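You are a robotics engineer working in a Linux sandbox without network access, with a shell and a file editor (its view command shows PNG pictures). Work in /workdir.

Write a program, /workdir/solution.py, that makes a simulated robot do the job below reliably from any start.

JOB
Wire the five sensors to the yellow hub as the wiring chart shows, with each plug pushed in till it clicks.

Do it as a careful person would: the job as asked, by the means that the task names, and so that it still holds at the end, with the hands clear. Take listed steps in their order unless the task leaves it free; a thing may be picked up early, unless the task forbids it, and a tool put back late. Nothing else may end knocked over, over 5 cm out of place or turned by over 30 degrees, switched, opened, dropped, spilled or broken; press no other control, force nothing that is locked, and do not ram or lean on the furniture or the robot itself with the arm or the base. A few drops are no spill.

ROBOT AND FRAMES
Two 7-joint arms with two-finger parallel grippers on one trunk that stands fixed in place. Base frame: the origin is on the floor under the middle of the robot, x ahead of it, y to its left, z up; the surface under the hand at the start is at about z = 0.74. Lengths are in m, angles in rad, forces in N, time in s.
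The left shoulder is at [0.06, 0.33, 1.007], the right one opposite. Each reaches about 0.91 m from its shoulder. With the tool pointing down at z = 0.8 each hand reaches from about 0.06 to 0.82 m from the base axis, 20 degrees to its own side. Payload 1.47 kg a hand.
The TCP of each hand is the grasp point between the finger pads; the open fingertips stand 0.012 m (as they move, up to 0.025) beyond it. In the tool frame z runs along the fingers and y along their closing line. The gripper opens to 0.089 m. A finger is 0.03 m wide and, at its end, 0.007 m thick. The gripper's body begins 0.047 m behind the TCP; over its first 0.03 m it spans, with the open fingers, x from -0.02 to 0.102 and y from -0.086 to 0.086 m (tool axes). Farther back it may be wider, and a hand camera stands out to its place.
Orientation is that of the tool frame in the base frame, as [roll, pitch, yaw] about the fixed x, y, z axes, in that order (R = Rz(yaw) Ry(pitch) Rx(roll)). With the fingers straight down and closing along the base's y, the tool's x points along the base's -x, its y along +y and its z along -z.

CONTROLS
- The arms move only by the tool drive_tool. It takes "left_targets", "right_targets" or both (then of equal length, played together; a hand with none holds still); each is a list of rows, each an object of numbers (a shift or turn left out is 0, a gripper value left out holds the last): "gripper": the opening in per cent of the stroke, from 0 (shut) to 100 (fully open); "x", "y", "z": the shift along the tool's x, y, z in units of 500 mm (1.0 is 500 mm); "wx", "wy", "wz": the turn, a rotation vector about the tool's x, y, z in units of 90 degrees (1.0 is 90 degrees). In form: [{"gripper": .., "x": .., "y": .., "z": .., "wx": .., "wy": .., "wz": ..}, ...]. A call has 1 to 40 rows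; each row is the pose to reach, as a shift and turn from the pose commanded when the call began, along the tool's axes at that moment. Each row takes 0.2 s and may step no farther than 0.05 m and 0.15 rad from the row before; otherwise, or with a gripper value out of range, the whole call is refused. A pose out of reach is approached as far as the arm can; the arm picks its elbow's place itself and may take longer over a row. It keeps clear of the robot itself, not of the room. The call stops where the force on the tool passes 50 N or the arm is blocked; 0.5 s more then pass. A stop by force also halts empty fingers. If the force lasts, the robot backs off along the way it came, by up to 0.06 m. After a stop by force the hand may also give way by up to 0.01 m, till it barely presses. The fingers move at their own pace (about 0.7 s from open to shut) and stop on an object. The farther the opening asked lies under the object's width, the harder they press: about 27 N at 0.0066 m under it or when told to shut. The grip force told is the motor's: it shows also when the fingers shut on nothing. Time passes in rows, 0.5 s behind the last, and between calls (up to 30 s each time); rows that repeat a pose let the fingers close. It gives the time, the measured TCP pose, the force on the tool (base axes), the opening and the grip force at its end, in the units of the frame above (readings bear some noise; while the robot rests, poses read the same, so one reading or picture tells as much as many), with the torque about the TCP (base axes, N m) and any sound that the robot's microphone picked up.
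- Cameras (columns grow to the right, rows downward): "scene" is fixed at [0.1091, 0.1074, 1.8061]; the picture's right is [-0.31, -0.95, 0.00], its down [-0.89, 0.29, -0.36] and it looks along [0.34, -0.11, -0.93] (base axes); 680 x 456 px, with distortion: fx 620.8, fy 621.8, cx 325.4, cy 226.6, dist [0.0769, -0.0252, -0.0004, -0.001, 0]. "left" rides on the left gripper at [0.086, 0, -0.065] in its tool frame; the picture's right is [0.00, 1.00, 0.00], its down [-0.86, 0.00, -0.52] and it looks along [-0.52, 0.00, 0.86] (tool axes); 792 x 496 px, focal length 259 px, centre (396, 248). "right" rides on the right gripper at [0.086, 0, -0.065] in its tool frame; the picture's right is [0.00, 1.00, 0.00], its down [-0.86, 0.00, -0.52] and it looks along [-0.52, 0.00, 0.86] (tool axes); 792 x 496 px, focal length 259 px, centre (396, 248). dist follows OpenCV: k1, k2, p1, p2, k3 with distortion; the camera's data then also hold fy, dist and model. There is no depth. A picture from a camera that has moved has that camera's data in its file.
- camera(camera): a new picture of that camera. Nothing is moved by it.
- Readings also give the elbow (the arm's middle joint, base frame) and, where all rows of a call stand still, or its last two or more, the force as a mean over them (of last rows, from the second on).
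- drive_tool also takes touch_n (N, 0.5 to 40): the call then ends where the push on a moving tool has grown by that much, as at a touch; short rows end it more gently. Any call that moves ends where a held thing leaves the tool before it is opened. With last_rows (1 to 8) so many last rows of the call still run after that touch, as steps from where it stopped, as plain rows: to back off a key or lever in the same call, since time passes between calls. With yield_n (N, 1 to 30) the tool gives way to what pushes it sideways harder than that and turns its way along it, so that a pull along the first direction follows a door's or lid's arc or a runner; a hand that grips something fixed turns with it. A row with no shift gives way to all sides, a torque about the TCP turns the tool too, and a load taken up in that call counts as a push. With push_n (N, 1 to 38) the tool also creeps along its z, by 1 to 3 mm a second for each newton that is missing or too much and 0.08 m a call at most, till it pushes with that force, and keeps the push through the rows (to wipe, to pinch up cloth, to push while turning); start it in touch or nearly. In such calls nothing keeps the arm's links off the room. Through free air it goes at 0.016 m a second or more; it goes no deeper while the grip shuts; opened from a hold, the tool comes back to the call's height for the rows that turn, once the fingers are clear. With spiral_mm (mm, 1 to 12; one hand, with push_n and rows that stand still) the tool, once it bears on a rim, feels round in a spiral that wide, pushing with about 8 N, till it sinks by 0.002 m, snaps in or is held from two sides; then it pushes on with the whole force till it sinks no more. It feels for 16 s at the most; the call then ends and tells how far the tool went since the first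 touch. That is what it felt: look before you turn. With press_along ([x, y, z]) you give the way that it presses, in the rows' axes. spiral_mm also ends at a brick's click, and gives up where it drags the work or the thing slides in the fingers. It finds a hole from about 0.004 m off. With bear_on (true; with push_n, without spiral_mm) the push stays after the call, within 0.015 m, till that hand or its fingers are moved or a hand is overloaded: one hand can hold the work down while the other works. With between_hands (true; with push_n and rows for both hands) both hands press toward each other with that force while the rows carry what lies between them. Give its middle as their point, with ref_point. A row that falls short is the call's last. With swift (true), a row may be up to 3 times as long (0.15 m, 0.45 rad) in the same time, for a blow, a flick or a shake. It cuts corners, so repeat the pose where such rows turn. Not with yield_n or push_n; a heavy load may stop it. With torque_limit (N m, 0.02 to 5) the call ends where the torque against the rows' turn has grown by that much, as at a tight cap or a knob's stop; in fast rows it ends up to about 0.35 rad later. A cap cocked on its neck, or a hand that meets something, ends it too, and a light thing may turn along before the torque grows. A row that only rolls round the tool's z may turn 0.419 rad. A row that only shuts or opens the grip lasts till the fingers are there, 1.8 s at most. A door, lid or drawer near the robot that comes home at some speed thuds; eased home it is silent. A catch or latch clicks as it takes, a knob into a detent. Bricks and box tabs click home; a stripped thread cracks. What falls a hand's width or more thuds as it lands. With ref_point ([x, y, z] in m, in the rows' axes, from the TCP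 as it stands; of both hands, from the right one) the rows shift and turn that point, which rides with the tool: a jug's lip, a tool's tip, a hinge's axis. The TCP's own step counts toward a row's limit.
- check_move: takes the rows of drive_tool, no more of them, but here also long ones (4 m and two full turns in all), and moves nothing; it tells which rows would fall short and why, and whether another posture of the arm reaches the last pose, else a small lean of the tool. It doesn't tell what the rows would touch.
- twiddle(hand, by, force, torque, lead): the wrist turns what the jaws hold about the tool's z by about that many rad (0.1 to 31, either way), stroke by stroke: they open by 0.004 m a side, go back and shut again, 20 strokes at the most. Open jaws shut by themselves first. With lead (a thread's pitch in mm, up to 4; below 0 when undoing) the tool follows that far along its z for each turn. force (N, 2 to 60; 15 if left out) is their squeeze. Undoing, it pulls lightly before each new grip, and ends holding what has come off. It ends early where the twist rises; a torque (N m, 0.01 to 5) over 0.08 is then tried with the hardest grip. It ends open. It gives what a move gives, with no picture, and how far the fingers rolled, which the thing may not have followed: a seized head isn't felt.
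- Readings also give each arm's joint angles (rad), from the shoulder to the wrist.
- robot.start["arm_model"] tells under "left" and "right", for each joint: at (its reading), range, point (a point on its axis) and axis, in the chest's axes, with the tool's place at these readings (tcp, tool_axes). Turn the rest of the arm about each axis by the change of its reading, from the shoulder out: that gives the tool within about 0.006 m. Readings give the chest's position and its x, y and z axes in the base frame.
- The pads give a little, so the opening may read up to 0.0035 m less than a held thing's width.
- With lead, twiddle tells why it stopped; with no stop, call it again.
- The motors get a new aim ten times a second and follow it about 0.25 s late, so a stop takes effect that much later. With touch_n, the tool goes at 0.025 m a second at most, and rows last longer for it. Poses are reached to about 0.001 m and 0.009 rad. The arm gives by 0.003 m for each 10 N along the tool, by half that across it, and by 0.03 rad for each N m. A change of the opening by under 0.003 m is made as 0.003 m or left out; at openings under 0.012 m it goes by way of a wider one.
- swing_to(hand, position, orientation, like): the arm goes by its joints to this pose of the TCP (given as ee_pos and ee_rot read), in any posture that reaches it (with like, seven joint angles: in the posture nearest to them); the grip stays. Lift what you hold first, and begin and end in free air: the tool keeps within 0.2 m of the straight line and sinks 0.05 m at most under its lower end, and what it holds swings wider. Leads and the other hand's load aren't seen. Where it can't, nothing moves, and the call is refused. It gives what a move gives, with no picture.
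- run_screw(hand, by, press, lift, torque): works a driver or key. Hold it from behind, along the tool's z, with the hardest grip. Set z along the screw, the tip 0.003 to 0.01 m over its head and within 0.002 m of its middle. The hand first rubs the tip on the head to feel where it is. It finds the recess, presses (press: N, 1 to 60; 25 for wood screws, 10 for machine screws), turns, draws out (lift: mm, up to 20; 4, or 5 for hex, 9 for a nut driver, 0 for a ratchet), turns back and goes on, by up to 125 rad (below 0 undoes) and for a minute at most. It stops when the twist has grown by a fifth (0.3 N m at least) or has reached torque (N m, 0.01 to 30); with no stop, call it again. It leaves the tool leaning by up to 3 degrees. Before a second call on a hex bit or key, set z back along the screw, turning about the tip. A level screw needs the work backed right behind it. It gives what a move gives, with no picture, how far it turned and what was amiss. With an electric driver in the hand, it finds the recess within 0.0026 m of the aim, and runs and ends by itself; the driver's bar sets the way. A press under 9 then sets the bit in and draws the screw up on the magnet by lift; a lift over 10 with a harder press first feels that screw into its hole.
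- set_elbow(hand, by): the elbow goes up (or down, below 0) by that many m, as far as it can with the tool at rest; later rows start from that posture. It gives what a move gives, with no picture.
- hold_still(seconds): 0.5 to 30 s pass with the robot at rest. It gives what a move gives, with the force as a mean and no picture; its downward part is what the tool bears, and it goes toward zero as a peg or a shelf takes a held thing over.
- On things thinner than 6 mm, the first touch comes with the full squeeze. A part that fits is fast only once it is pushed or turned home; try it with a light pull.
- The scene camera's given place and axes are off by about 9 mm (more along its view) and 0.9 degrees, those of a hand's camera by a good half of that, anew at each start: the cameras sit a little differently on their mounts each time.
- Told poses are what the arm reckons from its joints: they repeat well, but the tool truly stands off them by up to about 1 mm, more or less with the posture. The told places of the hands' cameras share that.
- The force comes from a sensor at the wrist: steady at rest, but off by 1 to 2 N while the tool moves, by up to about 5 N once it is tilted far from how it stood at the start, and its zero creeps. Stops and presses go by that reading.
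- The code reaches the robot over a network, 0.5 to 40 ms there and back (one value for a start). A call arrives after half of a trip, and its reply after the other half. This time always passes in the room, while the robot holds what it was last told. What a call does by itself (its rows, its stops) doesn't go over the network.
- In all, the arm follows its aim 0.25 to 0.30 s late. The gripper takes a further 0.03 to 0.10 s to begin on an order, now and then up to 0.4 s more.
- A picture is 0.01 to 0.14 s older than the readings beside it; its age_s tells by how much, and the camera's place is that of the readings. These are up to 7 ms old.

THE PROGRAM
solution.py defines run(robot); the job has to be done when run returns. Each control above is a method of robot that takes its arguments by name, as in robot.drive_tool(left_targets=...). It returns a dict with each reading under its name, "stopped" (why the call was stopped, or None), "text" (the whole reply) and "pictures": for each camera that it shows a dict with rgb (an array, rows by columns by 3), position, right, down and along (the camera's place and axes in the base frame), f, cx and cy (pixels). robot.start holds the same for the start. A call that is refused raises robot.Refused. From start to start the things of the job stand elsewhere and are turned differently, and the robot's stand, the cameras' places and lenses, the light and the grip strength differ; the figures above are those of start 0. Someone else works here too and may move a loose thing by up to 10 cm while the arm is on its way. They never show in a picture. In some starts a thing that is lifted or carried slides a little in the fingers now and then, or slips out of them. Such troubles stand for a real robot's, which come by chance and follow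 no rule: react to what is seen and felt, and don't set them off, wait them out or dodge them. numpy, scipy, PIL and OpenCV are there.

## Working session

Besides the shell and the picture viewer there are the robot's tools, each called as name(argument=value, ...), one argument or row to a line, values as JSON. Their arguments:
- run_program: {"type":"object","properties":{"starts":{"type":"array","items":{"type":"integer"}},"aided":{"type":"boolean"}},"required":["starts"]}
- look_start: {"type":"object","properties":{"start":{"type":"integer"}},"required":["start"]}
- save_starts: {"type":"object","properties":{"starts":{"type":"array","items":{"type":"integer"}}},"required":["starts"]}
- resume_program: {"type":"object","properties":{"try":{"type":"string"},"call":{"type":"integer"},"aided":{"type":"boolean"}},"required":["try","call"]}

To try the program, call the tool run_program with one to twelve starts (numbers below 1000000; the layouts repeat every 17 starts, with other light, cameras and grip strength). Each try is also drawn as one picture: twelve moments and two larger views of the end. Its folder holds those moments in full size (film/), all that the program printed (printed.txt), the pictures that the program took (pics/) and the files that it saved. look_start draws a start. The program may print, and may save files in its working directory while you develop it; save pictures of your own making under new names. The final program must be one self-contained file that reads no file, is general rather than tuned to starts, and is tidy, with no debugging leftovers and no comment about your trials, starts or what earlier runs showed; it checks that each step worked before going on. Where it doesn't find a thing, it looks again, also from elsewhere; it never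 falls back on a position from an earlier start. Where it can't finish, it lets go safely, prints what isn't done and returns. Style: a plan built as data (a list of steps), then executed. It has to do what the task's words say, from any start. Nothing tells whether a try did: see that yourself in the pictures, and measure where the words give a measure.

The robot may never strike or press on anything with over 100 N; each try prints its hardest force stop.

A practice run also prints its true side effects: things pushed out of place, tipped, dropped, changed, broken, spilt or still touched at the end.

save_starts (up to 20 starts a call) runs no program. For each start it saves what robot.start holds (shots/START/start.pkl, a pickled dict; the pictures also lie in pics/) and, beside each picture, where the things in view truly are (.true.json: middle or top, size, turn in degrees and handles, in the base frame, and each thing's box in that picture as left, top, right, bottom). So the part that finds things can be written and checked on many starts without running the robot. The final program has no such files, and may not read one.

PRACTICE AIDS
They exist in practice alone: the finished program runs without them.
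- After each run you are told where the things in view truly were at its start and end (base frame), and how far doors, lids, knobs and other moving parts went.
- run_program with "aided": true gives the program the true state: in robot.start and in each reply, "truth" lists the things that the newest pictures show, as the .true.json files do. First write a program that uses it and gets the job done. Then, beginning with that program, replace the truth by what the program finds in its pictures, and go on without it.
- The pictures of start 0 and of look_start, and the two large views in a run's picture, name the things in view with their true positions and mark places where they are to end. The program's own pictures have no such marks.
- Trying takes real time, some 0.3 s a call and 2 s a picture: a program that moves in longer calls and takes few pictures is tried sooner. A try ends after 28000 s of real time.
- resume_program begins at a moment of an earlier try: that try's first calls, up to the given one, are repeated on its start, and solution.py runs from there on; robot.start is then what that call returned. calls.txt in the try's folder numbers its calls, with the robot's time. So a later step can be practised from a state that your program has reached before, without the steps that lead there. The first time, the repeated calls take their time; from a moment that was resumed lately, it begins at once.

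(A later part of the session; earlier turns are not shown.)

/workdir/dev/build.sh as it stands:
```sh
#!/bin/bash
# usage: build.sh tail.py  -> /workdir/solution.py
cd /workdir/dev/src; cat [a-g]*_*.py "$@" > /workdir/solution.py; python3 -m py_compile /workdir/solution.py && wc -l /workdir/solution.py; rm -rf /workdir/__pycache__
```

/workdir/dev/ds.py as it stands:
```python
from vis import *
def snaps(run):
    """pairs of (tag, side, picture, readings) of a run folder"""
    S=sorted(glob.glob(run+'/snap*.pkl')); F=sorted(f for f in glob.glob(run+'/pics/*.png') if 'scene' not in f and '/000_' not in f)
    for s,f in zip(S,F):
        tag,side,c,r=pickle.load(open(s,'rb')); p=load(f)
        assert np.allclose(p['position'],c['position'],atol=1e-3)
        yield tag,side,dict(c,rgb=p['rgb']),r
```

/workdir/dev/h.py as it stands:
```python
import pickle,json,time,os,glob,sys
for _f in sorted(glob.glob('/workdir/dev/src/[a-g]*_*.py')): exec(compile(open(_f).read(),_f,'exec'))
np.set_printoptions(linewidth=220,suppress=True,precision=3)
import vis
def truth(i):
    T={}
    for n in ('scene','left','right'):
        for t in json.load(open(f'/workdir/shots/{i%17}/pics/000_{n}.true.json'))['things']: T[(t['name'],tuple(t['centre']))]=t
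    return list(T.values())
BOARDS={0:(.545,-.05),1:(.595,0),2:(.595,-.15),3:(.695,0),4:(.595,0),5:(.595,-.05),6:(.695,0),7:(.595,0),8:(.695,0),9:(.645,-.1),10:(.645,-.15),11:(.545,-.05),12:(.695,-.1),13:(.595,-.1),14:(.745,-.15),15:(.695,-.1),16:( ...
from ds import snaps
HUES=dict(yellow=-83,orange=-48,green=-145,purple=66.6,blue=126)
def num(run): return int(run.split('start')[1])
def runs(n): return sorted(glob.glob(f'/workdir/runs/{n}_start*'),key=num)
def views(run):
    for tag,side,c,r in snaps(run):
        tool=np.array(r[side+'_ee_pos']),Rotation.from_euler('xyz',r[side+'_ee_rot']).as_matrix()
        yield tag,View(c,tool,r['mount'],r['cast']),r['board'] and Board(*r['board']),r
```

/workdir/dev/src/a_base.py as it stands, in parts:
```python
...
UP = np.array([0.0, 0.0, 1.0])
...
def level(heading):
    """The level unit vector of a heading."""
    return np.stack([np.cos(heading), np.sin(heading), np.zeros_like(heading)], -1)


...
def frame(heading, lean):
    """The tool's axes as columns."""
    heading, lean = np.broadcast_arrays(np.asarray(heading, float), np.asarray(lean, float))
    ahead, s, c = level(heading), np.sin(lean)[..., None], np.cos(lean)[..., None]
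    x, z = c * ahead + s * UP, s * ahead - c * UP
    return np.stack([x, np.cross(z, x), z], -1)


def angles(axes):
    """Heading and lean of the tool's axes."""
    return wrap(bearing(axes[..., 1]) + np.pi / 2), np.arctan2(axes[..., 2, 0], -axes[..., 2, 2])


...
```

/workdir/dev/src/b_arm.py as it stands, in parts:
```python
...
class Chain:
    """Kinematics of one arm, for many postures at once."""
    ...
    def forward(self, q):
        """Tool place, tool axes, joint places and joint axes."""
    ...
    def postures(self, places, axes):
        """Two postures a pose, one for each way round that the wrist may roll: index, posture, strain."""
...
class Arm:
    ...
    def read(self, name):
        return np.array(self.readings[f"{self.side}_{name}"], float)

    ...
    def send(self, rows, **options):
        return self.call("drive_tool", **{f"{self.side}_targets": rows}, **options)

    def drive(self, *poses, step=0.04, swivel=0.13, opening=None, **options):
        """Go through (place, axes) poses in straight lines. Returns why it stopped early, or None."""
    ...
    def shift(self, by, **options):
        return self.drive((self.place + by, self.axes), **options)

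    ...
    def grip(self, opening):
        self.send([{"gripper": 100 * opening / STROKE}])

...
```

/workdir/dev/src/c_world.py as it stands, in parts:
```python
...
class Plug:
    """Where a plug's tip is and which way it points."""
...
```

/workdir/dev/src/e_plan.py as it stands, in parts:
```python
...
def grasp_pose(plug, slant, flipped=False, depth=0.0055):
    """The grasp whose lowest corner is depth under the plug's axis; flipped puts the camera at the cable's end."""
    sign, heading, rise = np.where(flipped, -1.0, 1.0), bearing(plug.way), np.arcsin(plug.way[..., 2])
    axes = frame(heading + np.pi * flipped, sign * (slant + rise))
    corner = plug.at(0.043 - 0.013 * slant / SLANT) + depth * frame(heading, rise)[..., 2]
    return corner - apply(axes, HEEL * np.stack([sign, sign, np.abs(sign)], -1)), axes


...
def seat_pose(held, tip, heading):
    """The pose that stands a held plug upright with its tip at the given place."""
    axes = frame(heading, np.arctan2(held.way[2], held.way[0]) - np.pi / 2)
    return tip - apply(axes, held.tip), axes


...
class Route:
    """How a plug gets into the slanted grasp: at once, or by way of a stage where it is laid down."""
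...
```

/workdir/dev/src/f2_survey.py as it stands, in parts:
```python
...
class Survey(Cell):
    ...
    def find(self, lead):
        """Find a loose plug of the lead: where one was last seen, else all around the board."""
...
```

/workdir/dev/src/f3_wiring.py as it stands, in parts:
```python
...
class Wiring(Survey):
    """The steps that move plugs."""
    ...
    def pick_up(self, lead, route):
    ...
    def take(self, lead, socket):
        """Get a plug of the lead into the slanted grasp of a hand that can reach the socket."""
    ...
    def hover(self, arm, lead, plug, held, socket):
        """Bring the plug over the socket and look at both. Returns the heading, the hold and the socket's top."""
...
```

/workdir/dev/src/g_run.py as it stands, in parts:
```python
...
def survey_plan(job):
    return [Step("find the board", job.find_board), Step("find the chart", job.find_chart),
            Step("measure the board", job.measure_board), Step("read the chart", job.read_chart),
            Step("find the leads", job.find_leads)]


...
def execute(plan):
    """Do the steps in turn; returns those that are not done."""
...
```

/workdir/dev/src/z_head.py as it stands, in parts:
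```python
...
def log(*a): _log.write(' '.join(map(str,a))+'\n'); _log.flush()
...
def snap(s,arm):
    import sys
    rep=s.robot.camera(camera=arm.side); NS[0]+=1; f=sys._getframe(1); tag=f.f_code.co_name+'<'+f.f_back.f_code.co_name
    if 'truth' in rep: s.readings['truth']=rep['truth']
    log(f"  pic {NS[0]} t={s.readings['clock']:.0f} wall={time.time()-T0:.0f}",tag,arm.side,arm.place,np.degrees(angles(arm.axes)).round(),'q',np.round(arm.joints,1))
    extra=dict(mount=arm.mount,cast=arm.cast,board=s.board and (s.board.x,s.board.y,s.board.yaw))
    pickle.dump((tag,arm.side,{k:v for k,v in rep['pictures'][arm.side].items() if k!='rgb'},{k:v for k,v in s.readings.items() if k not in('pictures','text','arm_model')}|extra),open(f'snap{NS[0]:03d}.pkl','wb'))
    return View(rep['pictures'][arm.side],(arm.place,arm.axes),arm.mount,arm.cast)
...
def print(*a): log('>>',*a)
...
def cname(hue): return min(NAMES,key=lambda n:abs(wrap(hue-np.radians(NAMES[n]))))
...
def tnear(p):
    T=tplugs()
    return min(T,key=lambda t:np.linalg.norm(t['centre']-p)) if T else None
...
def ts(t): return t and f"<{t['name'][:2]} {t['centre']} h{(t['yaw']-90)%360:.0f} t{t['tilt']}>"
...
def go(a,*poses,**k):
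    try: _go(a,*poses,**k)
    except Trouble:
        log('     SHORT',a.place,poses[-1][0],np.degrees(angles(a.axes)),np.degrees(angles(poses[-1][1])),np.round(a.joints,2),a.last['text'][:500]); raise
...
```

```bash
cd /workdir/runs; grep -v "  pic" 014_start0/log.txt | sed -n '6,40p' | cut -c1-330
```

```text
>> done: choose a lead from port 2 to sensor 4 from the left
  found green [[0.394 0.157 0.747] h177 r0 m0.89]<gr [0.394, 0.158, 0.747] h176 t90> [[0.397 0.203 0.747] h177 r0 m0.88]<gr [0.397, 0.203, 0.747] h176 t90> 153
  route to 6: cost 2.3 left slant 60 flip False [[0.397 0.203 0.747] h177 r0 m0.88] None
  closed w=0.0147 gf=26.3 held [ 5.408  0.096 47.776] plug z 0.7473 <gr [0.397, 0.203, 0.748] h176 t90> [-0.1  0.   0.7]
  hover socket 6 heading 270 slide -0.2 hole [0.4 0.8 0. ]
     t=62.1 {} tip [-0.1 -0.5  4.6] true [ 1. -0.  5.] tilt 1 lean -30.1 F [ 1.5 -0.6  0.4] gf 26.8  
     t=63.9 {'touch_n': 3} tip [-0.1 -0.4 -2.8] true [-0. -0. -2.] tilt 1 lean -30.1 F [ 1.2 -0.5  0.7] gf 26.8  
     t=70.8 {'push_n': 7, 'spiral_mm': 4} tip [ 0.5 -0.1 -7. ] true [ 1.  1. -6.] tilt 3 lean -30.5 F [ 2.2 -0.8  1.5] gf 27.2  stopped in row 3 (left hand): it sank and bears again, or is held from two sides; the commanded pose is now the measured one
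     t=74.2 {'yield_n': 1} tip [-0.2 -0.4 -7.4] true [ 2. -0. -7.] tilt 5 lean -33.1 F [ 2.7 -0.9 17.5] gf 26.7  
     t=75.8 {'yield_n': 1} tip [-0.2 -0.4 -7.8] true [ 2.  1. -7.] tilt 5 lean -33.4 F [ 1.5 -4.1 23.1] gf 26.9  
>> plug it into port 2: the plug did not click
  found green [[0.38  0.138 0.747] h183 r0 m0.91]<gr [0.38, 0.139, 0.748] h181 t90> [[0.399 0.206 0.747] h195 r0 m0.87]<gr [0.398, 0.207, 0.748] h193 t88> 183
  route to 6: cost 1.9 left slant 60 flip False [[0.399 0.206 0.747] h195 r0 m0.87] None
  closed w=0.0147 gf=27.0 held [ 5.832  0.473 48.612] plug z 0.7476 <gr [0.399, 0.207, 0.748] h195 t87> [-0.8  0.3  0.4]
  hover socket 6 heading 270 slide -0.4 hole [0.5 0.8 0. ]
     t=110.7 {} tip [-0.5  0.   3.9] true [-0.  1.  4.] tilt 2 lean -29.7 F [ 1.7 -0.2  0. ] gf 26.8  
     t=112.4 {'touch_n': 3} tip [-0.2 -0.8 -1.8] true [ 1. -0. -1.] tilt 2 lean -29.9 F [ 0.9 -2.1  0.2] gf 27.0  
     t=120.4 {'push_n': 7, 'spiral_mm': 4} tip [-0.  -1.1 -7.2] true [ 1. -1. -6.] tilt 3 lean -29.3 F [ 2.1 -0.8  0.1] gf 27.0  stopped in row 3 (left hand): it sank and bears again, or is held from two sides; the commanded pose is now the measured one
     t=123.8 {'yield_n': 1} tip [ 0.  -1.  -8.1] true [ 1. -1. -7.] tilt 5 lean -31.4 F [ 1.6 -1.  15.8] gf 26.9  
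     t=125.5 {'yield_n': 1} tip [ -0.9  -0.7 -12.3] true [  1.  -0. -11.] tilt 3 lean -31.4 F [ 1.6 -0.2 14.8] gf 26.7 snap 
>> done: plug it into port 2
  found green [[0.387 0.142 0.747] h167 r0 m0.90]<gr [0.388, 0.142, 0.748] h175 t88> 63
>> plug it into sensor 4 from the left: no hand can get at the plug
  found green [[0.388 0.142 0.747] h167 r0 m0.90]<gr [0.388, 0.142, 0.748] h175 t88> 59
>> plug it into sensor 4 from the left: no hand can get at the plug
  found green [[0.387 0.142 0.747] h167 r0 m0.90]<gr [0.388, 0.142, 0.748] h175 t88> 64
>> plug it into sensor 4 from the left: no hand can get at the plug
  found green [[0.387 0.142 0.747] h168 r0 m0.90]<gr [0.388, 0.142, 0.748] h175 t88> 70
>> plug it into sensor 4 from the left: no hand can get at the plug
  found green [[0.388 0.142 0.747] h168 r0 m0.89]<gr [0.388, 0.142, 0.748] h175 t88> 69
>> plug it into sensor 4 from the left: no hand can get at the plug
  found green [[0.387 0.142 0.747] h167 r0 m0.91]<gr [0.388, 0.142, 0.748] h175 t88> 63
>> plug it into sensor 4 from the left: no hand can get at the plug
>> NOT DONE: plug it into sensor 4 from the left
>> NOT DONE: choose a lead from port 5 to sensor 3 from the left
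```

```bash
cd /workdir/runs; for s in 13 3 9; do echo == $s; grep -v "  pic" 014_start$s/log.txt | sed -n '7,200p' | grep -v "NOT DONE" | sed 's/stopped in row 3 (.* hand): //; s/; the commanded pose is now the measured one//; s/it sank and bears again, or is held from two sides/SANK/' | grep -v "{} tip" | cut -c1-230 | awk '!seen[$0]++' | head -52; done
```

```text
== 13
  found green [[0.525 0.124 0.747] h198 r0 m0.91]<gr [0.525, 0.125, 0.747] h198 t90> [[0.513 0.167 0.747] h198 r0 m0.90]<gr [0.513, 0.168, 0.748] h197 t89> 202
  route to 6: cost 1.3 left slant 60 flip False [[0.513 0.167 0.747] h198 r0 m0.90] None
>> plug it into port 2: the left arm has no way to its goal
  found green [[0.525 0.125 0.747] h198 r0 m0.91]<gr [0.525, 0.125, 0.747] h198 t90> [[0.513 0.168 0.747] h198 r0 m0.90]<gr [0.513, 0.168, 0.748] h197 t89> 191
  route to 6: cost 1.3 left slant 60 flip False [[0.513 0.168 0.747] h198 r0 m0.90] None
  closed w=0.0148 gf=27.8 held [ 5.638  0.327 48.111] plug z 0.7464 <gr [0.513, 0.168, 0.748] h197 t89> [ 0.3 -0.   1.6]
  hover socket 6 heading 250 slide 0.5 hole [0.248 0.393 0.   ]
     t=72.2 {'touch_n': 3} tip [-0.7  0.4 -2.7] true [-0. -0. -3.] tilt 1 lean -30.3 F [-0.8  0.5  0.2] gf 28.0  
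     t=89.3 {'push_n': 7, 'spiral_mm': 4} tip [-2.6  0.5 -7.6] true [-1.  1. -6.] tilt 4 lean -30.4 F [-1.2 -0.6  7.6] gf 27.4  
     t=92.7 {'yield_n': 1} tip [ -2.3   0.4 -12.5] true [ -1.   1. -11.] tilt 3 lean -31.0 F [-0.  -2.  16.2] gf 28.0 snap 
>> done: plug it into port 2
  found green [[0.515 0.139 0.747] h138 r0 m0.91]<gr [0.515, 0.139, 0.748] h317 t90> 66
  route to 3: cost 3.4 right slant 0 flip False [[0.515 0.139 0.747] h138 r0 m0.91] stage [[0.43  0.193 0.747] h140 r0 m1.00] right
  closed w=0.0148 gf=28.0 held [27.758 -0.006 20.539] plug z 0.7475 <gr [0.515, 0.139, 0.747] h316 t90> [-0.9 -0.3 -0.5]
>> plug it into sensor 4 from the left: the fingers did not close on the plug
  found green [[0.467 0.151 0.747] h148 r0 m0.88]<gr [0.467, 0.151, 0.748] h328 t90> 96
  route to 3: cost 2.4 right slant 60 flip False [[0.467 0.151 0.747] h148 r0 m0.88] None
  closed w=0.0148 gf=28.3 held [ 5.859 -0.518 47.948] plug z 0.7473 <gr [0.467, 0.151, 0.747] h326 t90> [-1.7  0.  -0.3]
  hover socket 3 heading 300 slide -2.5 hole [-0.473 -0.839  0.   ]
     t=173.9 {'touch_n': 3} tip [-0.1  0.9 -7.2] true [ 0.  1. -3.] tilt 1 lean -30.0 F [0.3 1.2 0.3] gf 28.2  
     t=182.5 {'push_n': 7, 'spiral_mm': 4} tip [ -0.6   1.6 -11.1] true [-0.  2. -6.] tilt 2 lean -30.2 F [-0.8  1.  -0.1] gf 28.5  SANK
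     t=185.8 {'yield_n': 1} tip [ -0.9   1.4 -16.3] true [  1.   1. -11.] tilt 2 lean -32.0 F [ 0.4  2.2 11.4] gf 27.6 snap 
>> done: plug it into sensor 4 from the left
>> done: choose a lead from port 5 to sensor 3 from the left
  found purple [[ 0.46  -0.32   0.747] h204 r0 m0.89]<pu [0.461, -0.319, 0.747] h204 t90> [[ 0.479 -0.362  0.747] h205 r0 m0.88]<pu [0.479, -0.361, 0.747] h204 t90> 240
  route to 9: cost 1.2 right slant 60 flip False [[ 0.479 -0.362  0.747] h205 r0 m0.88] None
  closed w=0.0148 gf=28.4 held [ 5.438  0.227 47.831] plug z 0.7470 <pu [0.479, -0.361, 0.747] h204 t90> [-0.9  0.2  0. ]
  hover socket 9 heading 50 slide 1.6 hole [-0.591  1.097  0.   ]
     t=218.5 {'touch_n': 3} tip [ 0.  -0.2 -1.9] true [-0. -0. -3.] tilt 2 lean -30.1 F [0.4 0.1 0.7] gf 28.3  
     t=235.7 {'push_n': 7, 'spiral_mm': 4} tip [ 2.7 -0.7 -7.6] true [ 2. -1. -6.] tilt 3 lean -30.3 F [-6.4  0.9  8.1] gf 27.6  
     t=239.1 {'yield_n': 1} tip [  4.5  -1.1 -10.5] true [ 3. -1. -7.] tilt 8 lean -31.8 F [-3.5  0.3 22.2] gf 27.9  
     t=240.6 {'yield_n': 1} tip [  5.2  -1.2 -13.1] true [ 3. -1. -7.] tilt 8 lean -31.7 F [-3.1 -0.  24. ] gf 27.9  
>> plug it into port 5: the plug did not click
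  found purple [[ 0.525 -0.413  0.747] h288 r0 m0.88]<pu [0.524, -0.412, 0.748] h288 t90> [[ 0.485 -0.365  0.747] h204 r0 m0.82]<pu [0.485, -0.364, 0.749] h276 t82> 129
  route to 9: cost 2.7 right slant 0 flip False [[ 0.485 -0.365  0.747] h204 r0 m0.82] stage [[ 0.43  -0.392  0.747] h200 r0 m1.00] right
  closed w=0.0148 gf=28.3 held [27.706 -0.855 20.206] plug z 0.7475 <pu [0.485, -0.364, 0.749] h280 t82> [-0.1 -0.2  1.5]
  closed w=0.0148 gf=28.3 held [ 5.733  0.807 47.909] plug z 0.7474 <pu [0.436, -0.391, 0.748] h7 t87> [-5.5  1.3  0.6]
  hover socket 9 heading 50 slide 5.3 hole [-0.45   1.072  0.   ]
     t=296.5 {'touch_n': 3} tip [ 1.2 -1.  -1.4] true [ 1. -1. -1.] tilt 2 lean -29.5 F [ 2.4 -2.1  0.4] gf 27.9  
     t=305.7 {'push_n': 7, 'spiral_mm': 4} tip [ 1.4 -1.7 -6.9] true [ 2. -1. -6.] tilt 4 lean -31.6 F [ 0.8 -0.9  0.7] gf 28.1  SANK
     t=309.1 {'yield_n': 1} tip [ 1.  -1.6 -7.1] true [ 3. -1. -7.] tilt 6 lean -33.3 F [ 2.4 -1.3 18.3] gf 28.0  
     t=310.6 {'yield_n': 1} tip [ 1.1 -1.6 -7.3] true [ 3. -1. -7.] tilt 6 lean -33.6 F [ 1.6 -0.5 25. ] gf 28.3  
  found purple [[ 0.438 -0.384  0.747] h191 r0 m0.90]<pu [0.438, -0.384, 0.748] h6 t87> [[ 0.508 -0.426  0.747] h294 r0 m0.83]<pu [0.508, -0.426, 0.747] h293 t90> 151
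  route to 9: cost 1.3 right slant 60 flip False [[ 0.438 -0.384  0.747] h191 r0 m0.90] None
  closed w=0.0148 gf=28.2 held [ 5.952 -0.171 48.539] plug z 0.7473 <pu [0.438, -0.384, 0.748] h6 t88> [-0.8  0.1  0.7]
     t=359.4 {'touch_n': 3} tip [-0.1 -0.1 -1.6] true [ 1. -1. -2.] tilt 1 lean -30.2 F [ 0.3 -0.3  0.4] gf 27.8  
     t=376.6 {'push_n': 7, 'spiral_mm': 4} tip [ 1.3  0.1 -6.3] true [ 2.  0. -6.] tilt 4 lean -30.8 F [-4.  -5.5  6.1] gf 28.2  
     t=380.0 {'yield_n': 1} tip [ 2.8 -0.5 -7.4] true [ 3. -0. -6.] tilt 8 lean -31.9 F [-2.6 -5.7 21.7] gf 27.8  
     t=381.5 {'yield_n': 1} tip [ 3.3 -0.4 -8.1] true [ 3. -0. -6.] tilt 8 lean -31.9 F [-2.8 -5.4 27.6] gf 28.2  
  found purple [[ 0.441 -0.38   0.747] h187 r0 m0.90]<pu [0.442, -0.379, 0.748] h359 t86> [[ 0.477 -0.437  0.747] h264 r0 m0.84]<pu [0.477, -0.436, 0.747] h265 t90> 135
  route to 9: cost 3.4 right slant 0 flip False [[ 0.441 -0.38   0.747] h187 r0 m0.90] stage [[ 0.431 -0.482  0.747] h200 r0 m1.00] right
  closed w=0.0148 gf=28.5 held [28.776 -0.065 19.114] plug z 0.7475 <pu [0.442, -0.379, 0.748] h0 t86> [-0.4  0.1  0.5]
== 3
  found green [[0.633 0.282 0.747] h183 r0 m0.85]<gr [0.634, 0.284, 0.747] h183 t90> [[0.631 0.328 0.747] h182 r0 m0.84]<gr [0.632, 0.329, 0.748] h182 t88> 139
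  route to 6: cost 4.3 left slant 0 flip True [[0.633 0.282 0.747] h183 r0 m0.85] stage [[0.571 0.227 0.747] h220 r0 m1.00] left
  closed w=0.0148 gf=24.4 held [-28.234  -0.067  19.885] plug z 0.7475 <gr [0.634, 0.284, 0.748] h183 t90> [-2.2  0.5  0.5]
  found green [[0.623 0.348 0.747] h172 r0 m0.91]<gr [0.624, 0.348, 0.748] h174 t90> [[0.572 0.234 0.747] h187 r0 m0.89]<gr [0.574, 0.235, 0.748] h186 t90> 223
  route to 6: cost 3.5 left slant 0 flip False [[0.572 0.234 0.747] h187 r0 m0.89] stage [[0.571 0.227 0.747] h220 r0 m1.00] left
  closed w=0.0148 gf=25.0 held [27.62  -0.03  19.445] plug z 0.7475 <gr [0.574, 0.234, 0.748] h187 t90> [-1.7  0.9  0.5]
  closed w=0.0156 gf=22.6 held [ 5.253  0.094 47.686] plug z 0.7472 <gr [0.564, 0.224, 0.747] h213 t90> [ 7.2 -1.5 -0.2]
  hover socket 6 heading 250 slide -6.6 hole [-0.214 -0.581  0.   ]
     t=96.3 {'touch_n': 3} tip [0.1 0.5 0.1] true [ 1. -1. -1.] tilt 6 lean -30.3 F [-0.5  0.3  0.2] gf 22.4  
     t=113.5 {'push_n': 7, 'spiral_mm': 4} tip [ 2.5  2.6 -6.9] true [ 2.  3. -6.] tilt 6 lean -31.1 F [-3.8 -6.9  7.2] gf 22.4  
     t=117.0 {'yield_n': 1} tip [ 3.   4.2 -7.7] true [ 3.  3. -6.] tilt 9 lean -32.3 F [-3.2 -5.6 20.7] gf 22.3  
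     t=118.5 {'yield_n': 1} tip [  4.6   3.1 -11.4] true [ 3.  2. -6.] tilt 9 lean -32.2 F [-1.9 -6.  20. ] gf 23.4  
     SHORT [0.687 0.025 0.871] [0.587 0.241 0.793] [-110.198  -30.082] [-140.   60.] [ 0.7   1.26 -0.34  0.42 -0.19  1.59 -1.34] clock: 121.5
left_ee_pos: [0.6873, 0.0253, 0.8705]
left_ee_rot: [-3.131, 0.525, -1.918]
left_force: [0.1, 0.1, -0.1]
left_wrist_torque: [-0.03, 0.03, 0.0]
left_width: 0.0152
left_gripper_force: 22.5
left_joint angles: [0.696, 1.26, -0.339, 0.424, -0.192, 1.588, -1.342]
left_elbow: [0.2969, 0.1548, 1.05]
left hand out of reach, approached as far as the arm can: row 2 (row 2: the arm is stretched; short by 0.035 m and 0.0 rad)
right_ee_pos: [0.3599, -0.4199, 1.0798]
right_ee_rot: [3.138, 0.003, 0.
>> plug it into port 2: the left hand fell short (None)
  found green [[0.609 0.329 0.747] h133 r0 m0.84]<gr [0.609, 0.329, 0.748] h313 t90> [[0.627 0.09  0.756] h269 r6 m0.78]<gr [0.627, 0.092, 0.756] h89 t90> 122
  route to 6: cost 4.9 left slant 0 flip False [[0.627 0.09  0.756] h269 r6 m0.78] stage [[0.612 0.226 0.747] h240 r0 m1.00] left
  closed w=0.0148 gf=24.7 held [28.18  -0.184 19.469] plug z 0.7589 <gr [0.627, 0.091, 0.755] h91 t90> [-0.3  0.3 -1.5]
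  closed w=0.0148 gf=25.0 held [ 5.598 -0.445 47.505] plug z 0.7473 <gr [0.611, 0.225, 0.747] h58 t90> [ 1.5  0.1 -0.3]
  hover socket 6 heading 250 slide -0.6 hole [-0.658 -0.479  0.   ]
     t=159.5 {'touch_n': 3} tip [-0.1  1.1 -0.2] true [ 1.  1. -1.] tilt 1 lean -30.0 F [-0.   2.1  0.1] gf 25.5  
     t=176.9 {'push_n': 7, 'spiral_mm': 4} tip [ 0.8  1.7 -6. ] true [ 0.  2. -7.] tilt 1 lean -29.7 F [ 3.6 -2.7  7.3] gf 25.0  
     t=180.2 {'yield_n': 1} tip [ -0.5   1.5 -11. ] true [  1.   1. -11.] tilt 1 lean -31.3 F [ 3.1 -4.1 15.8] gf 24.7 snap 
>> done: plug it into port 2
>> the left arm has no way to its goal
>> plug it into sensor 4 from the left: no loose plug of the lead is in sight
  found green [[0.622 0.323 0.747] h135 r0 m0.77]<gr [0.624, 0.323, 0.748] h135 t90> 89
  route to 3: cost 4.1 left slant 20 flip False [[0.622 0.323 0.747] h135 r0 m0.77] stage [[0.694 0.415 0.747] h100 r0 m1.00] left
  closed w=0.0152 gf=24.6 held [22.826 -0.229 35.336] plug z 0.7475 <gr [0.623, 0.322, 0.748] h134 t89> [-1.3  0.1  0.5]
  closed w=0.0137 gf=24.8 held [ 5.483 -0.236 47.885] plug z 0.7478 <gr [0.702, 0.382, 0.748] h108 t89> [-33.5  -2.6   0.2]
     !! drive_tool None stopped in row 5 (left hand): the held thing left the tool
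     SHORT [0.693 0.385 0.88 ] [ 0.574 -0.084  0.877] [94.873 57.586] [-120.     -29.895] [ 0.57  1.   -0.6   1.19 -0.48  1.36  1.97] clock: 225.3
left_ee_pos: [0.6934, 0.3849, 0.8803]
left_ee_rot: [-3.124, -1.005, 1.641]
left_force: [-0.2, 0.2, -0.2]
left_wrist_torque: [0.0, -0.01, -0.02]
left_width: 0.0
left_gripper_force: 20.6
left_joint angles: [0.569, 0.997, -0.6, 1.189, -0.485, 1.361, 1.969]
left_elbow: [0.3029, 0.2102, 1.1301]
right_ee_pos: [0.36, -0.4199, 1.0798]
right_ee_rot: [3.14, 0.003, 0.003]
== 9
  found green [[0.551 0.157 0.747] h195 r0 m0.89]<gr [0.551, 0.158, 0.747] h14 t90> [[0.578 0.12  0.747] h220 r0 m0.87]<gr [0.578, 0.12, 0.748] h41 t93> 184
  route to 6: cost 2.6 left slant 0 flip False [[0.551 0.157 0.747] h195 r0 m0.89] stage [[0.52  0.159 0.747] h200 r0 m1.00] left
  closed w=0.0153 gf=27.9 held [28.104 -0.397 19.187] plug z 0.7475 <gr [0.551, 0.158, 0.748] h12 t90> [0.1 0.2 0.5]
  closed w=0.0148 gf=27.8 held [ 5.72   0.221 48.718] plug z 0.7474 <gr [0.521, 0.159, 0.748] h20 t90> [-0.7  0.5  0.6]
  hover socket 6 heading 240 slide 1.0 hole [-0.187  0.246  0.   ]
     t=74.6 {'touch_n': 3} tip [-0.7 -0.2 -2.1] true [-0. -1. -2.] tilt 1 lean -30.3 F [-0.4  0.6  0.7] gf 27.2  
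     t=84.2 {'push_n': 7, 'spiral_mm': 4} tip [-1.6  0.6 -5.9] true [-1.  0. -6.] tilt 3 lean -30.1 F [-0.5  0.9  0.5] gf 27.8  SANK
     t=87.5 {'yield_n': 1} tip [-1.2  0.3 -7.1] true [ 0.  1. -7.] tilt 1 lean -31.5 F [ 0.4 -1.3 14.7] gf 28.0  
     t=89.1 {'yield_n': 1} tip [ -1.6   0.3 -11.5] true [  1.  -0. -11.] tilt 1 lean -31.6 F [ 0.5 -1.  13.7] gf 27.7 snap 
>> done: plug it into port 2
>> the left arm has no way to its goal
>> plug it into sensor 4 from the left: no loose plug of the lead is in sight
  found green [[0.517 0.096 0.747] h164 r0 m0.95]<gr [0.517, 0.096, 0.748] h345 t90> 49
  route to 3: cost 5.2 left slant 0 flip False [[0.517 0.096 0.747] h164 r0 m0.95] stage [[0.52  0.129 0.747] h200 r0 m1.00] left
  closed w=0.014 gf=27.8 held [28.199 -0.283 25.544] plug z 0.7475 <gr [0.517, 0.096, 0.748] h344 t89> [-1.3 -0.3  0.5]
  closed w=0.0132 gf=28.1 held [ 5.475 -0.294 48.996] plug z 0.7490 <gr [0.507, 0.13, 0.748] h6 t93> [12.1 -5.2 -1. ]
     SHORT [ 0.523 -0.178  0.904] [ 0.521 -0.182  0.878] [-130.421  -28.591] [-130.     -30.183] [ 1.03  1.22 -0.14  0.37 -0.35  1.69 -1.32] clock: 128.3
left_ee_pos: [0.5226, -0.1776, 0.9041]
left_ee_rot: [3.138, 0.499, -2.278]
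left_force: [0.5, 0.2, -0.1]
left_wrist_torque: [-0.03, 0.09, 0.03]
left_width: 0.0127
left_gripper_force: 27.9
left_joint angles: [1.028, 1.22, -0.14, 0.37, -0.351, 1.689, -1.323]
left_elbow: [0.217, 0.0829, 1.0591]
left hand out of reach, approached as far as the arm can: row 21 (row 21: the arm is stretched; short by 0.006 m and 0.035 rad)
right_ee_pos: [0.5471, -0.4794, 1.0461]
right_ee_rot: [-3.138, -0.0
>> plug it into sensor 4 from the left: the left hand fell short (None)
  found green [[0.507 0.136 0.747] h153 r0 m0.91]<gr [0.506, 0.136, 0.748] h334 t90> 99
  route to 3: cost 4.1 left slant 0 flip True [[0.507 0.136 0.747] h153 r0 m0.91] stage [[0.52  0.129 0.747] h200 r0 m1.00] left
  closed w=0.0148 gf=27.9 held [-28.149   0.006  19.813] plug z 0.7475 <gr [0.507, 0.136, 0.747] h332 t90> [-1.6  0.3 -0.5]
     !! drive_tool thud None
  found green [[0.528 0.11  0.747] h164 r0 m0.90]<gr [0.528, 0.11, 0.748] h343 t90> 80
  route to 3: cost 4.2 left slant 20 flip True [[0.528 0.11  0.747] h164 r0 m0.90] stage [[0.52  0.129 0.747] h200 r0 m1.00] left
  closed w=0.0148 gf=27.5 held [-23.96    0.156  33.797] plug z 0.7475 <gr [0.528, 0.111, 0.748] h342 t90> [-1.4  0.1  0.5]
  found green [[0.519 0.133 0.747] h159 r0 m0.90]<gr [0.519, 0.133, 0.747] h340 t90> 99
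  route to 3: cost 4.0 left slant 0 flip True [[0.519 0.133 0.747] h159 r0 m0.90] stage [[0.52  0.129 0.747] h200 r0 m1.00] left
  closed w=0.0148 gf=28.4 held [-28.065  -0.28   19.104] plug z 0.7475 <gr [0.519, 0.133, 0.747] h339 t90> [-0.5  0.6 -0.5]
  found green [[0.518 0.108 0.747] h162 r0 m0.91]<gr [0.518, 0.108, 0.748] h342 t90> 75
  route to 3: cost 4.6 left slant 0 flip True [[0.518 0.108 0.747] h162 r0 m0.91] stage [[0.52  0.129 0.747] h200 r0 m1.00] left
  closed w=0.0148 gf=27.7 held [-29.074   0.664  20.4  ] plug z 0.7475 <gr [0.518, 0.109, 0.748] h341 t90> [-0.6 -0.4  0.5]
>> plug it into sensor 4 from the left: the plug does not come to lie within reach
  found green [[0.515 0.125 0.747] h161 r0 m0.91]<gr [0.515, 0.125, 0.748] h340 t90> 97
  route to 3: cost 4.0 left slant 0 flip True [[0.515 0.125 0.747] h161 r0 m0.91] stage [[0.52  0.129 0.747] h200 r0 m1.00] left
  closed w=0.0148 gf=27.7 held [-28.093   0.542  19.257] plug z 0.7475 <gr [0.516, 0.126, 0.747] h339 t90> [-1.  -0.5 -0.5]
  found green [[0.519 0.1   0.747] h165 r0 m0.91]<gr [0.519, 0.099, 0.748] h345 t90> 70
  route to 3: cost 5.1 left slant 0 flip False [[0.519 0.1   0.747] h165 r0 m0.91] stage [[0.52  0.129 0.747] h200 r0 m1.00] left
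  closed w=0.014 gf=28.0 held [27.588 -0.168 25.29 ] plug z 0.7475 <gr [0.519, 0.1, 0.748] h345 t90> [-1.3 -0.2  0.5]
>> plug it into sensor 4 from the left: the fingers did not close on the plug
  found green [[0.505 0.136 0.747] h161 r0 m0.91]<gr [0.504, 0.136, 0.748] h340 t90> 97
  route to 3: cost 4.0 left slant 0 flip True [[0.505 0.136 0.747] h161 r0 m0.91] stage [[0.52  0.129 0.747] h200 r0 m1.00] left
```

```bash
cd /workdir/dev; cat > t_p.py <<'E'
from h import *
st=pickle.load(open('../shots/0/start.pkl','rb'))
for s in('left','right'):
    c=Chain(st,s); print(c.low,c.high); tcp,tool,pts,ax=c.forward(np.array([c.at,[0.5,0.3,-0.3,0.0,0,0,0],[0.5,0.3,-0.3,0.37,0.3,1,0],[0.5,0.3,-0.3,0.65,0,1.3,0],[0.5,0.3,-0.3,1.0,0,1.3,0]]))
    print(pts[1]); print([( (pts[k,5]-tcp[k])@tool[k]) for k in range(3)]); print(np.linalg.norm(pts[:,5]-pts[:,1],axis=1))
E
python3 t_p.py
cat > src/z_e1.py <<'E'
def press(arm,held,axes,zero,loads,aim,tag):
    for load in loads:
        force=arm.read('force')-zero; tip=arm.place+arm.axes@held.tip
        aim[:2]+=0.00012*np.clip(force[:2],-4,4)
        goal=np.r_[tip[:2]+1.4*(aim-tip)[:2],tip[2]-0.00045*np.clip(load-force[2],-2,4.5)]
        arm.drive((goal-axes@held.tip,axes))
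        if 'snap' in arm.sounds[-1]: return True
    return False
def exp_push(c,arm,lead,plug,held,socket,offs):
    heading,held,top=c.hover(arm,lead,plug,held,socket)
    for du,dl in offs:
        place,axes=seat_pose(held,top+0.004*UP+du*1e-3*level(heading),heading)
        tip=place+axes@held.tip; axes=frame(heading,angles(axes)[1]+np.radians(dl)); 
        arm.go((tip-axes@held.tip,axes),step=0.012); zero=arm.read('force'); log('  OFFSET',du,'LEAN',dl,'zero',zero@np.column_stack([level(heading),level(heading+np.pi/2),UP]))
        VERB[0]=top,heading,held
        arm.shift(-0.014*UP,step=0.002,touch_n=3); aim=arm.place+arm.axes@held.tip; z0=aim[2]
        press(arm,held,axes,zero,[5,8],aim,'')
        sunk=z0-(arm.place+arm.axes@held.tip)[2]; ok=False
        if sunk>0.0008: ok=press(arm,held,axes,zero,[11,14,17,19,21,21,21],aim,'')
        if sunk>0.0008 and not ok:
            for l in (2,4,-2,-4):
                ok=press(arm,held,frame(heading,angles(axes)[1]+np.radians(l)),zero,[20],aim,'')
                if ok: break
        log('  RESULT',ok,round(sunk*1e3,1)); VERB[0]=None
        for k in range(9):
            press(arm,held,axes,zero,[],aim,''); tip=arm.place+arm.axes@held.tip
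            arm.drive((np.r_[aim[:2],tip[2]+(0.008 if k==0 else 0.003)]-axes@held.tip,axes))
            if (arm.place+arm.axes@held.tip)[2]>top[2]: break
        arm.shift(0.006*UP); v=c.snap(arm); t=tnear(arm.place); log('  out',ts(t),arm.read('width'))
        held=Plug(held.tip+((t['centre'][2]-0.0235-(arm.place+arm.axes@held.tip)[2])*UP)@arm.axes,held.way)
        if t['tilt']>9: break
def run(robot):
  try:
    c=Wiring(robot); execute(survey_plan(c)); G=[l for l in c.leads if cname(l.hue)=='green'][0]; P=[l for l in c.leads if cname(l.hue)=='purple'][0]
    k=min(BOARDS,key=lambda k:np.hypot(BOARDS[k][0]-c.board.x,BOARDS[k][1]-c.board.y)); log('layout',k)
    if k in(13,2,0):
        lead,socket={13:(P,9),2:(G,1),0:(G,6)}[k]
        arm,plug,held=c.take(lead,socket)
        exp_push(c,arm,lead,plug,held,socket,[(0,0),(0,2),(0,-2),(0,4),(0,-4),(0,0)])
    else:
        c.find(G); plug=G.loose[0]; arm=c.arms[0]; pl,ax=grasp_pose(plug,0.0); _,q,st=arm.chain.postures(pl[None],ax[None])
        c.pick_up(G,Route(0,arm,plug,q[st.argmin()],0.0)); w=float(arm.read('width'))
        for d in (-1.0,-0.5,-0.25,0,0.15,0.3,0.45,0.6,0.3,0.15,0):
            arm.grip(w+d*1e-3); a=arm.read('width'),arm.read('gripper_force'); arm.send([{}]*3); log('from shut',d,w,a,arm.read('width'),arm.read('gripper_force')); arm.grip(0); log('      shut',arm.read('width'),arm.read('gripper_force'))
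        for d in (0.3,0.15,0,-0.25,-0.5):
            arm.grip(0.02); arm.grip(w+d*1e-3); log('from open',d,arm.read('width'),arm.read('gripper_force'))
  except Exception: log(traceback.format_exc())
BOARDS={0:(.545,-.05),2:(.595,-.15),13:(.595,-.1),3:(.695,0),1:(.595,0)}
E
./build.sh z_head.py z_e1.py
```

```text
[-3.054 -2.025 -3.054 -0.052 -3.054 -1.658 -3.054] [3.054 2.059 3.054 3.159 3.054 3.107 3.054]
[[0.06  0.33  1.007]
 [0.06  0.33  1.007]
 [0.136 0.289 1.287]
 [0.185 0.279 1.272]
 [0.201 0.245 1.621]
 [0.201 0.245 1.621]
 [0.155 0.244 1.735]]
[array([ 0.068,  0.033, -0.247]), array([-0.076, -0.   , -0.247]), array([-0.076, -0.   , -0.247])]
[0.453 0.636 0.649 0.644 0.62 ]
[-3.054 -2.025 -3.054 -0.052 -3.054 -1.658 -3.054] [3.054 2.059 3.054 3.159 3.054 3.107 3.054]
[[ 0.06  -0.33   1.007]
 [ 0.06  -0.33   1.007]
 [ 0.136 -0.288  1.287]
 [ 0.186 -0.279  1.272]
 [ 0.201 -0.244  1.621]
 [ 0.201 -0.244  1.621]
 [ 0.155 -0.244  1.735]]
[array([ 0.058, -0.049, -0.247]), array([-0.076,  0.   , -0.247]), array([-0.076,  0.   , -0.247])]
[0.452 0.636 0.649 0.644 0.62 ]
1496 /workdir/solution.py
```

run_program(
  starts=[0,2,13,1,3],
  aided=true,
)

```text
start 0: the program ran to its end; ended at 123 s after 114 calls; force stops 0; side effects: sw green lead a is still touched; picture: runs/015_start0/film.png
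truly, at the start (base frame, m): yellow lead middle [0.615, 0.423, 0.743]; yellow plug middle [0.479, 0.429, 0.747], turned -83.0 degrees; yellow plug middle [0.485, 0.383, 0.747], turned -83.0 degrees; orange lead middle [0.499, 0.304, 0.743]; orange plug middle [0.362, 0.31, 0.747], turned -83.0 degrees; orange plug middle [0.368, 0.265, 0.747], turned -83.0 degrees; green lead middle [0.53, 0.172, 0.743]; green plug middle [0.397, 0.203, 0.747], turned -94.0 degrees; green plug middle [0.394, 0.158, 0.747], turned -94.0 degrees; purple lead middle [0.57, -0.336, 0.743]; purple plug middle [0.444, -0.285, 0.747], turned -103.0 degrees; purple plug middle [0.434, -0.329, 0.747], turned -103.0 degrees; blue lead middle [0.569, -0.47, 0.743]; blue plug middle [0.451, -0.401, 0.747], turned -111.0 degrees; blue plug middle [0.435, -0.444, 0.747], turned -111.0 degrees; wiring chart middle [0.757, -0.09, 0.873], turned -92.0 degrees
truly, at the end (base frame, m): yellow lead middle [0.615, 0.423, 0.743]; yellow plug middle [0.479, 0.429, 0.747], turned -83.0 degrees; yellow plug middle [0.485, 0.383, 0.747], turned -83.0 degrees; orange lead middle [0.499, 0.304, 0.743]; orange plug middle [0.362, 0.31, 0.747], turned -83.0 degrees; orange plug middle [0.368, 0.265, 0.747], turned -83.0 degrees; green lead middle [0.557, 0.098, 0.802]; green plug middle [0.543, -0.001, 0.814], turned 2.0 degrees; green plug middle [0.408, 0.153, 0.748], turned -112.0 degrees; purple lead middle [0.57, -0.336, 0.743]; purple plug middle [0.444, -0.285, 0.747], turned -103.0 degrees; purple plug middle [0.434, -0.329, 0.747], turned -103.0 degrees; blue lead middle [0.569, -0.47, 0.743]; blue plug middle [0.451, -0.401, 0.747], turned -111.0 degrees; blue plug middle [0.435, -0.444, 0.747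], turned -111.0 degrees; wiring chart middle [0.757, -0.09, 0.873], turned -92.0 degrees

start 2: the program ran to its end; ended at 120 s after 92 calls; force stops 0; side effects: sw green lead b is still touched; picture: runs/015_start2/film.png
truly, at the start (base frame, m): yellow lead middle [0.636, 0.255, 0.743]; yellow plug middle [0.5, 0.268, 0.747], turned -85.0 degrees; yellow plug middle [0.504, 0.222, 0.747], turned -85.0 degrees; orange lead middle [0.534, 0.201, 0.744]; orange plug middle [0.406, 0.24, 0.747], turned -68.0 degrees; orange plug middle [0.423, 0.198, 0.747], turned -68.0 degrees; green lead middle [0.531, 0.091, 0.743]; green plug middle [0.401, 0.131, 0.747], turned -97.0 degrees; green plug middle [0.395, 0.086, 0.747], turned -97.0 degrees; purple lead middle [0.623, -0.458, 0.743]; purple plug middle [0.508, -0.385, 0.747], turned -112.0 degrees; purple plug middle [0.49, -0.427, 0.747], turned -112.0 degrees; blue lead middle [0.642, -0.567, 0.743]; blue plug middle [0.522, -0.501, 0.747], turned -109.0 degrees; blue plug middle [0.507, -0.544, 0.747], turned -109.0 degrees; wiring chart middle [0.835, -0.219, 0.873], turned -74.0 degrees
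truly, at the end (base frame, m): yellow lead middle [0.636, 0.255, 0.743]; yellow plug middle [0.5, 0.268, 0.747], turned -85.0 degrees; yellow plug middle [0.504, 0.222, 0.747], turned -85.0 degrees; orange lead middle [0.534, 0.201, 0.744]; orange plug middle [0.406, 0.24, 0.747], turned -68.0 degrees; orange plug middle [0.423, 0.198, 0.747], turned -68.0 degrees; green lead middle [0.485, -0.038, 0.781]; green plug middle [0.404, 0.127, 0.748], turned -145.0 degrees; green plug middle [0.485, -0.081, 0.821], turned 50.0 degrees; purple lead middle [0.623, -0.458, 0.743]; purple plug middle [0.508, -0.385, 0.747], turned -112.0 degrees; purple plug middle [0.49, -0.427, 0.747], turned -112.0 degrees; blue lead middle [0.642, -0.567, 0.743]; blue plug middle [0.522, -0.501, 0.747], turned -109.0 degrees; blue plug middle [0.507, -0.544, 0.747], turned -109.0 degrees; wiring chart middle [0.835, -0.219, 0.873], turned -74.0 degrees

start 13: the program ran to its end; ended at 110 s after 91 calls; force stops 0; side effects: sw purple lead b is still touched; picture: runs/015_start13/film.png
truly, at the start (base frame, m): yellow lead middle [0.631, 0.338, 0.743]; yellow plug middle [0.507, 0.394, 0.747], turned -105.0 degrees; yellow plug middle [0.495, 0.349, 0.747], turned -105.0 degrees; orange lead middle [0.584, 0.215, 0.744]; orange plug middle [0.464, 0.278, 0.747], turned -104.0 degrees; orange plug middle [0.449, 0.234, 0.747], turned -105.0 degrees; green lead middle [0.647, 0.189, 0.744]; green plug middle [0.513, 0.168, 0.748], turned -73.0 degrees; green plug middle [0.525, 0.125, 0.747], turned -72.0 degrees; purple lead middle [0.599, -0.308, 0.743]; purple plug middle [0.461, -0.319, 0.747], turned -66.0 degrees; purple plug middle [0.479,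 -0.361, 0.747], turned -66.0 degrees; blue lead middle [0.629, -0.441, 0.743]; blue plug middle [0.493, -0.454, 0.747], turned -75.0 degrees; blue plug middle [0.505, -0.498, 0.747], turned -75.0 degrees
truly, at the end (base frame, m): yellow lead middle [0.631, 0.338, 0.743]; yellow plug middle [0.507, 0.394, 0.747], turned -105.0 degrees; yellow plug middle [0.495, 0.349, 0.747], turned -105.0 degrees; orange lead middle [0.584, 0.215, 0.744]; orange plug middle [0.464, 0.278, 0.747], turned -104.0 degrees; orange plug middle [0.449, 0.234, 0.747], turned -105.0 degrees; green lead middle [0.647, 0.189, 0.744]; green plug middle [0.513, 0.168, 0.748], turned -73.0 degrees; green plug middle [0.525, 0.125, 0.747], turned -72.0 degrees; purple lead middle [0.575, -0.235, 0.783]; purple plug middle [0.451, -0.35, 0.748], turned 117.0 degrees; purple plug middle [0.593, -0.198, 0.816], turned 136.0 degrees; blue lead middle [0.629, -0.441, 0.743]; blue plug middle [0.493, -0.454, 0.747], turned -75.0 degrees; blue plug middle [0.505, -0.498, 0.747], turned -75.0 degrees; wiring chart middle [0.843, -0.21, 0.873], turned -95.0 degrees

start 1: the program ran to its end; ended at 43 s after 28 calls; force stops 0; side effects: none; picture: runs/015_start1/film.png
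truly, at the start (base frame, m): yellow lead middle [0.513, 0.473, 0.743]; yellow plug middle [0.378, 0.454, 0.747], turned -72.0 degrees; yellow plug middle [0.392, 0.41, 0.747], turned -72.0 degrees; orange lead middle [0.599, 0.38, 0.743]; orange plug middle [0.462, 0.379, 0.747], turned -80.0 degrees; orange plug middle [0.47, 0.334, 0.747], turned -80.0 degrees; green lead middle [0.611, 0.237, 0.743]; green plug middle [0.481, 0.278, 0.747], turned -98.0 degrees; green plug middle [0.475, 0.233, 0.747], turned -98.0 degrees; purple lead middle [0.656, -0.198, 0.743]; purple plug middle [0.521, -0.218, 0.747], turned -74.0 degrees; purple plug middle [0.536, -0.261, 0.747], turned -71.0 degrees; blue lead middle [0.522, -0.363, 0.743]; blue plug middle [0.39, -0.332, 0.747], turned -94.0 degrees; blue plug middle [0.387, -0.377, 0.747], turned -94.0 degrees
truly, at the end (base frame, m): yellow lead middle [0.513, 0.473, 0.743]; orange lead middle [0.599, 0.38, 0.743]; orange plug middle [0.462, 0.379, 0.747], turned -80.0 degrees; orange plug middle [0.47, 0.334, 0.747], turned -80.0 degrees; green lead middle [0.611, 0.237, 0.743]; green plug middle [0.481, 0.278, 0.747], turned -98.0 degrees; green plug middle [0.475, 0.233, 0.747], turned -98.0 degrees; purple lead middle [0.656, -0.198, 0.743]; purple plug middle [0.521, -0.218, 0.747], turned -74.0 degrees; purple plug middle [0.536, -0.261, 0.747], turned -71.0 degrees; blue lead middle [0.522, -0.363, 0.743]; blue plug middle [0.39, -0.332, 0.747], turned -94.0 degrees; blue plug middle [0.387, -0.377, 0.747], turned -94.0 degrees; wiring chart middle [0.888, 0.077, 0.873], turned -86.0 degrees

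start 3: the program ran to its end; ended at 95 s after 76 calls; force stops 0; side effects: sw green lead b is still touched; picture: runs/015_start3/film.png
truly, at the start (base frame, m): yellow lead middle [0.676, 0.501, 0.743]; yellow plug middle [0.54, 0.486, 0.747], turned -74.0 degrees; yellow plug middle [0.553, 0.442, 0.747], turned -74.0 degrees; orange lead middle [0.62, 0.333, 0.743]; orange plug middle [0.485, 0.351, 0.747], turned -88.0 degrees; orange plug middle [0.487, 0.305, 0.747], turned -88.0 degrees; green lead middle [0.767, 0.312, 0.744]; green plug middle [0.632, 0.329, 0.748], turned -88.0 degrees; green plug middle [0.634, 0.284, 0.747], turned -87.0 degrees; purple lead middle [0.657, -0.215, 0.743]; purple plug middle [0.519, -0.232, 0.747], turned -64.0 degrees; purple plug middle [0.539, -0.272, 0.747], turned -64.0 degrees; blue lead middle [0.641, -0.396, 0.743]; blue plug middle [0.513, -0.352, 0.747], turned -99.0 degrees; blue plug middle [0.505, -0.397, 0.747], turned -99.0 degrees
truly, at the end (base frame, m): yellow lead middle [0.676, 0.501, 0.743]; yellow plug middle [0.54, 0.486, 0.747], turned -74.0 degrees; yellow plug middle [0.553, 0.442, 0.747], turned -74.0 degrees; orange lead middle [0.62, 0.333, 0.743]; orange plug middle [0.485, 0.351, 0.747], turned -88.0 degrees; orange plug middle [0.487, 0.305, 0.748], turned -88.0 degrees; green lead middle [0.767, 0.312, 0.744]; green plug middle [0.632, 0.33, 0.748], turned -88.0 degrees; green plug middle [0.634, 0.284, 0.748], turned -87.0 degrees; purple lead middle [0.657, -0.215, 0.743]; purple plug middle [0.519, -0.232, 0.747], turned -64.0 degrees; purple plug middle [0.539, -0.272, 0.747], turned -64.0 degrees; blue lead middle [0.641, -0.396, 0.743]; blue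 plug middle [0.513, -0.352, 0.747], turned -99.0 degrees; blue plug middle [0.505, -0.397, 0.747], turned -99.0 degrees; wiring chart middle [0.964, -0.018, 0.873], turned -87.0 degrees
```

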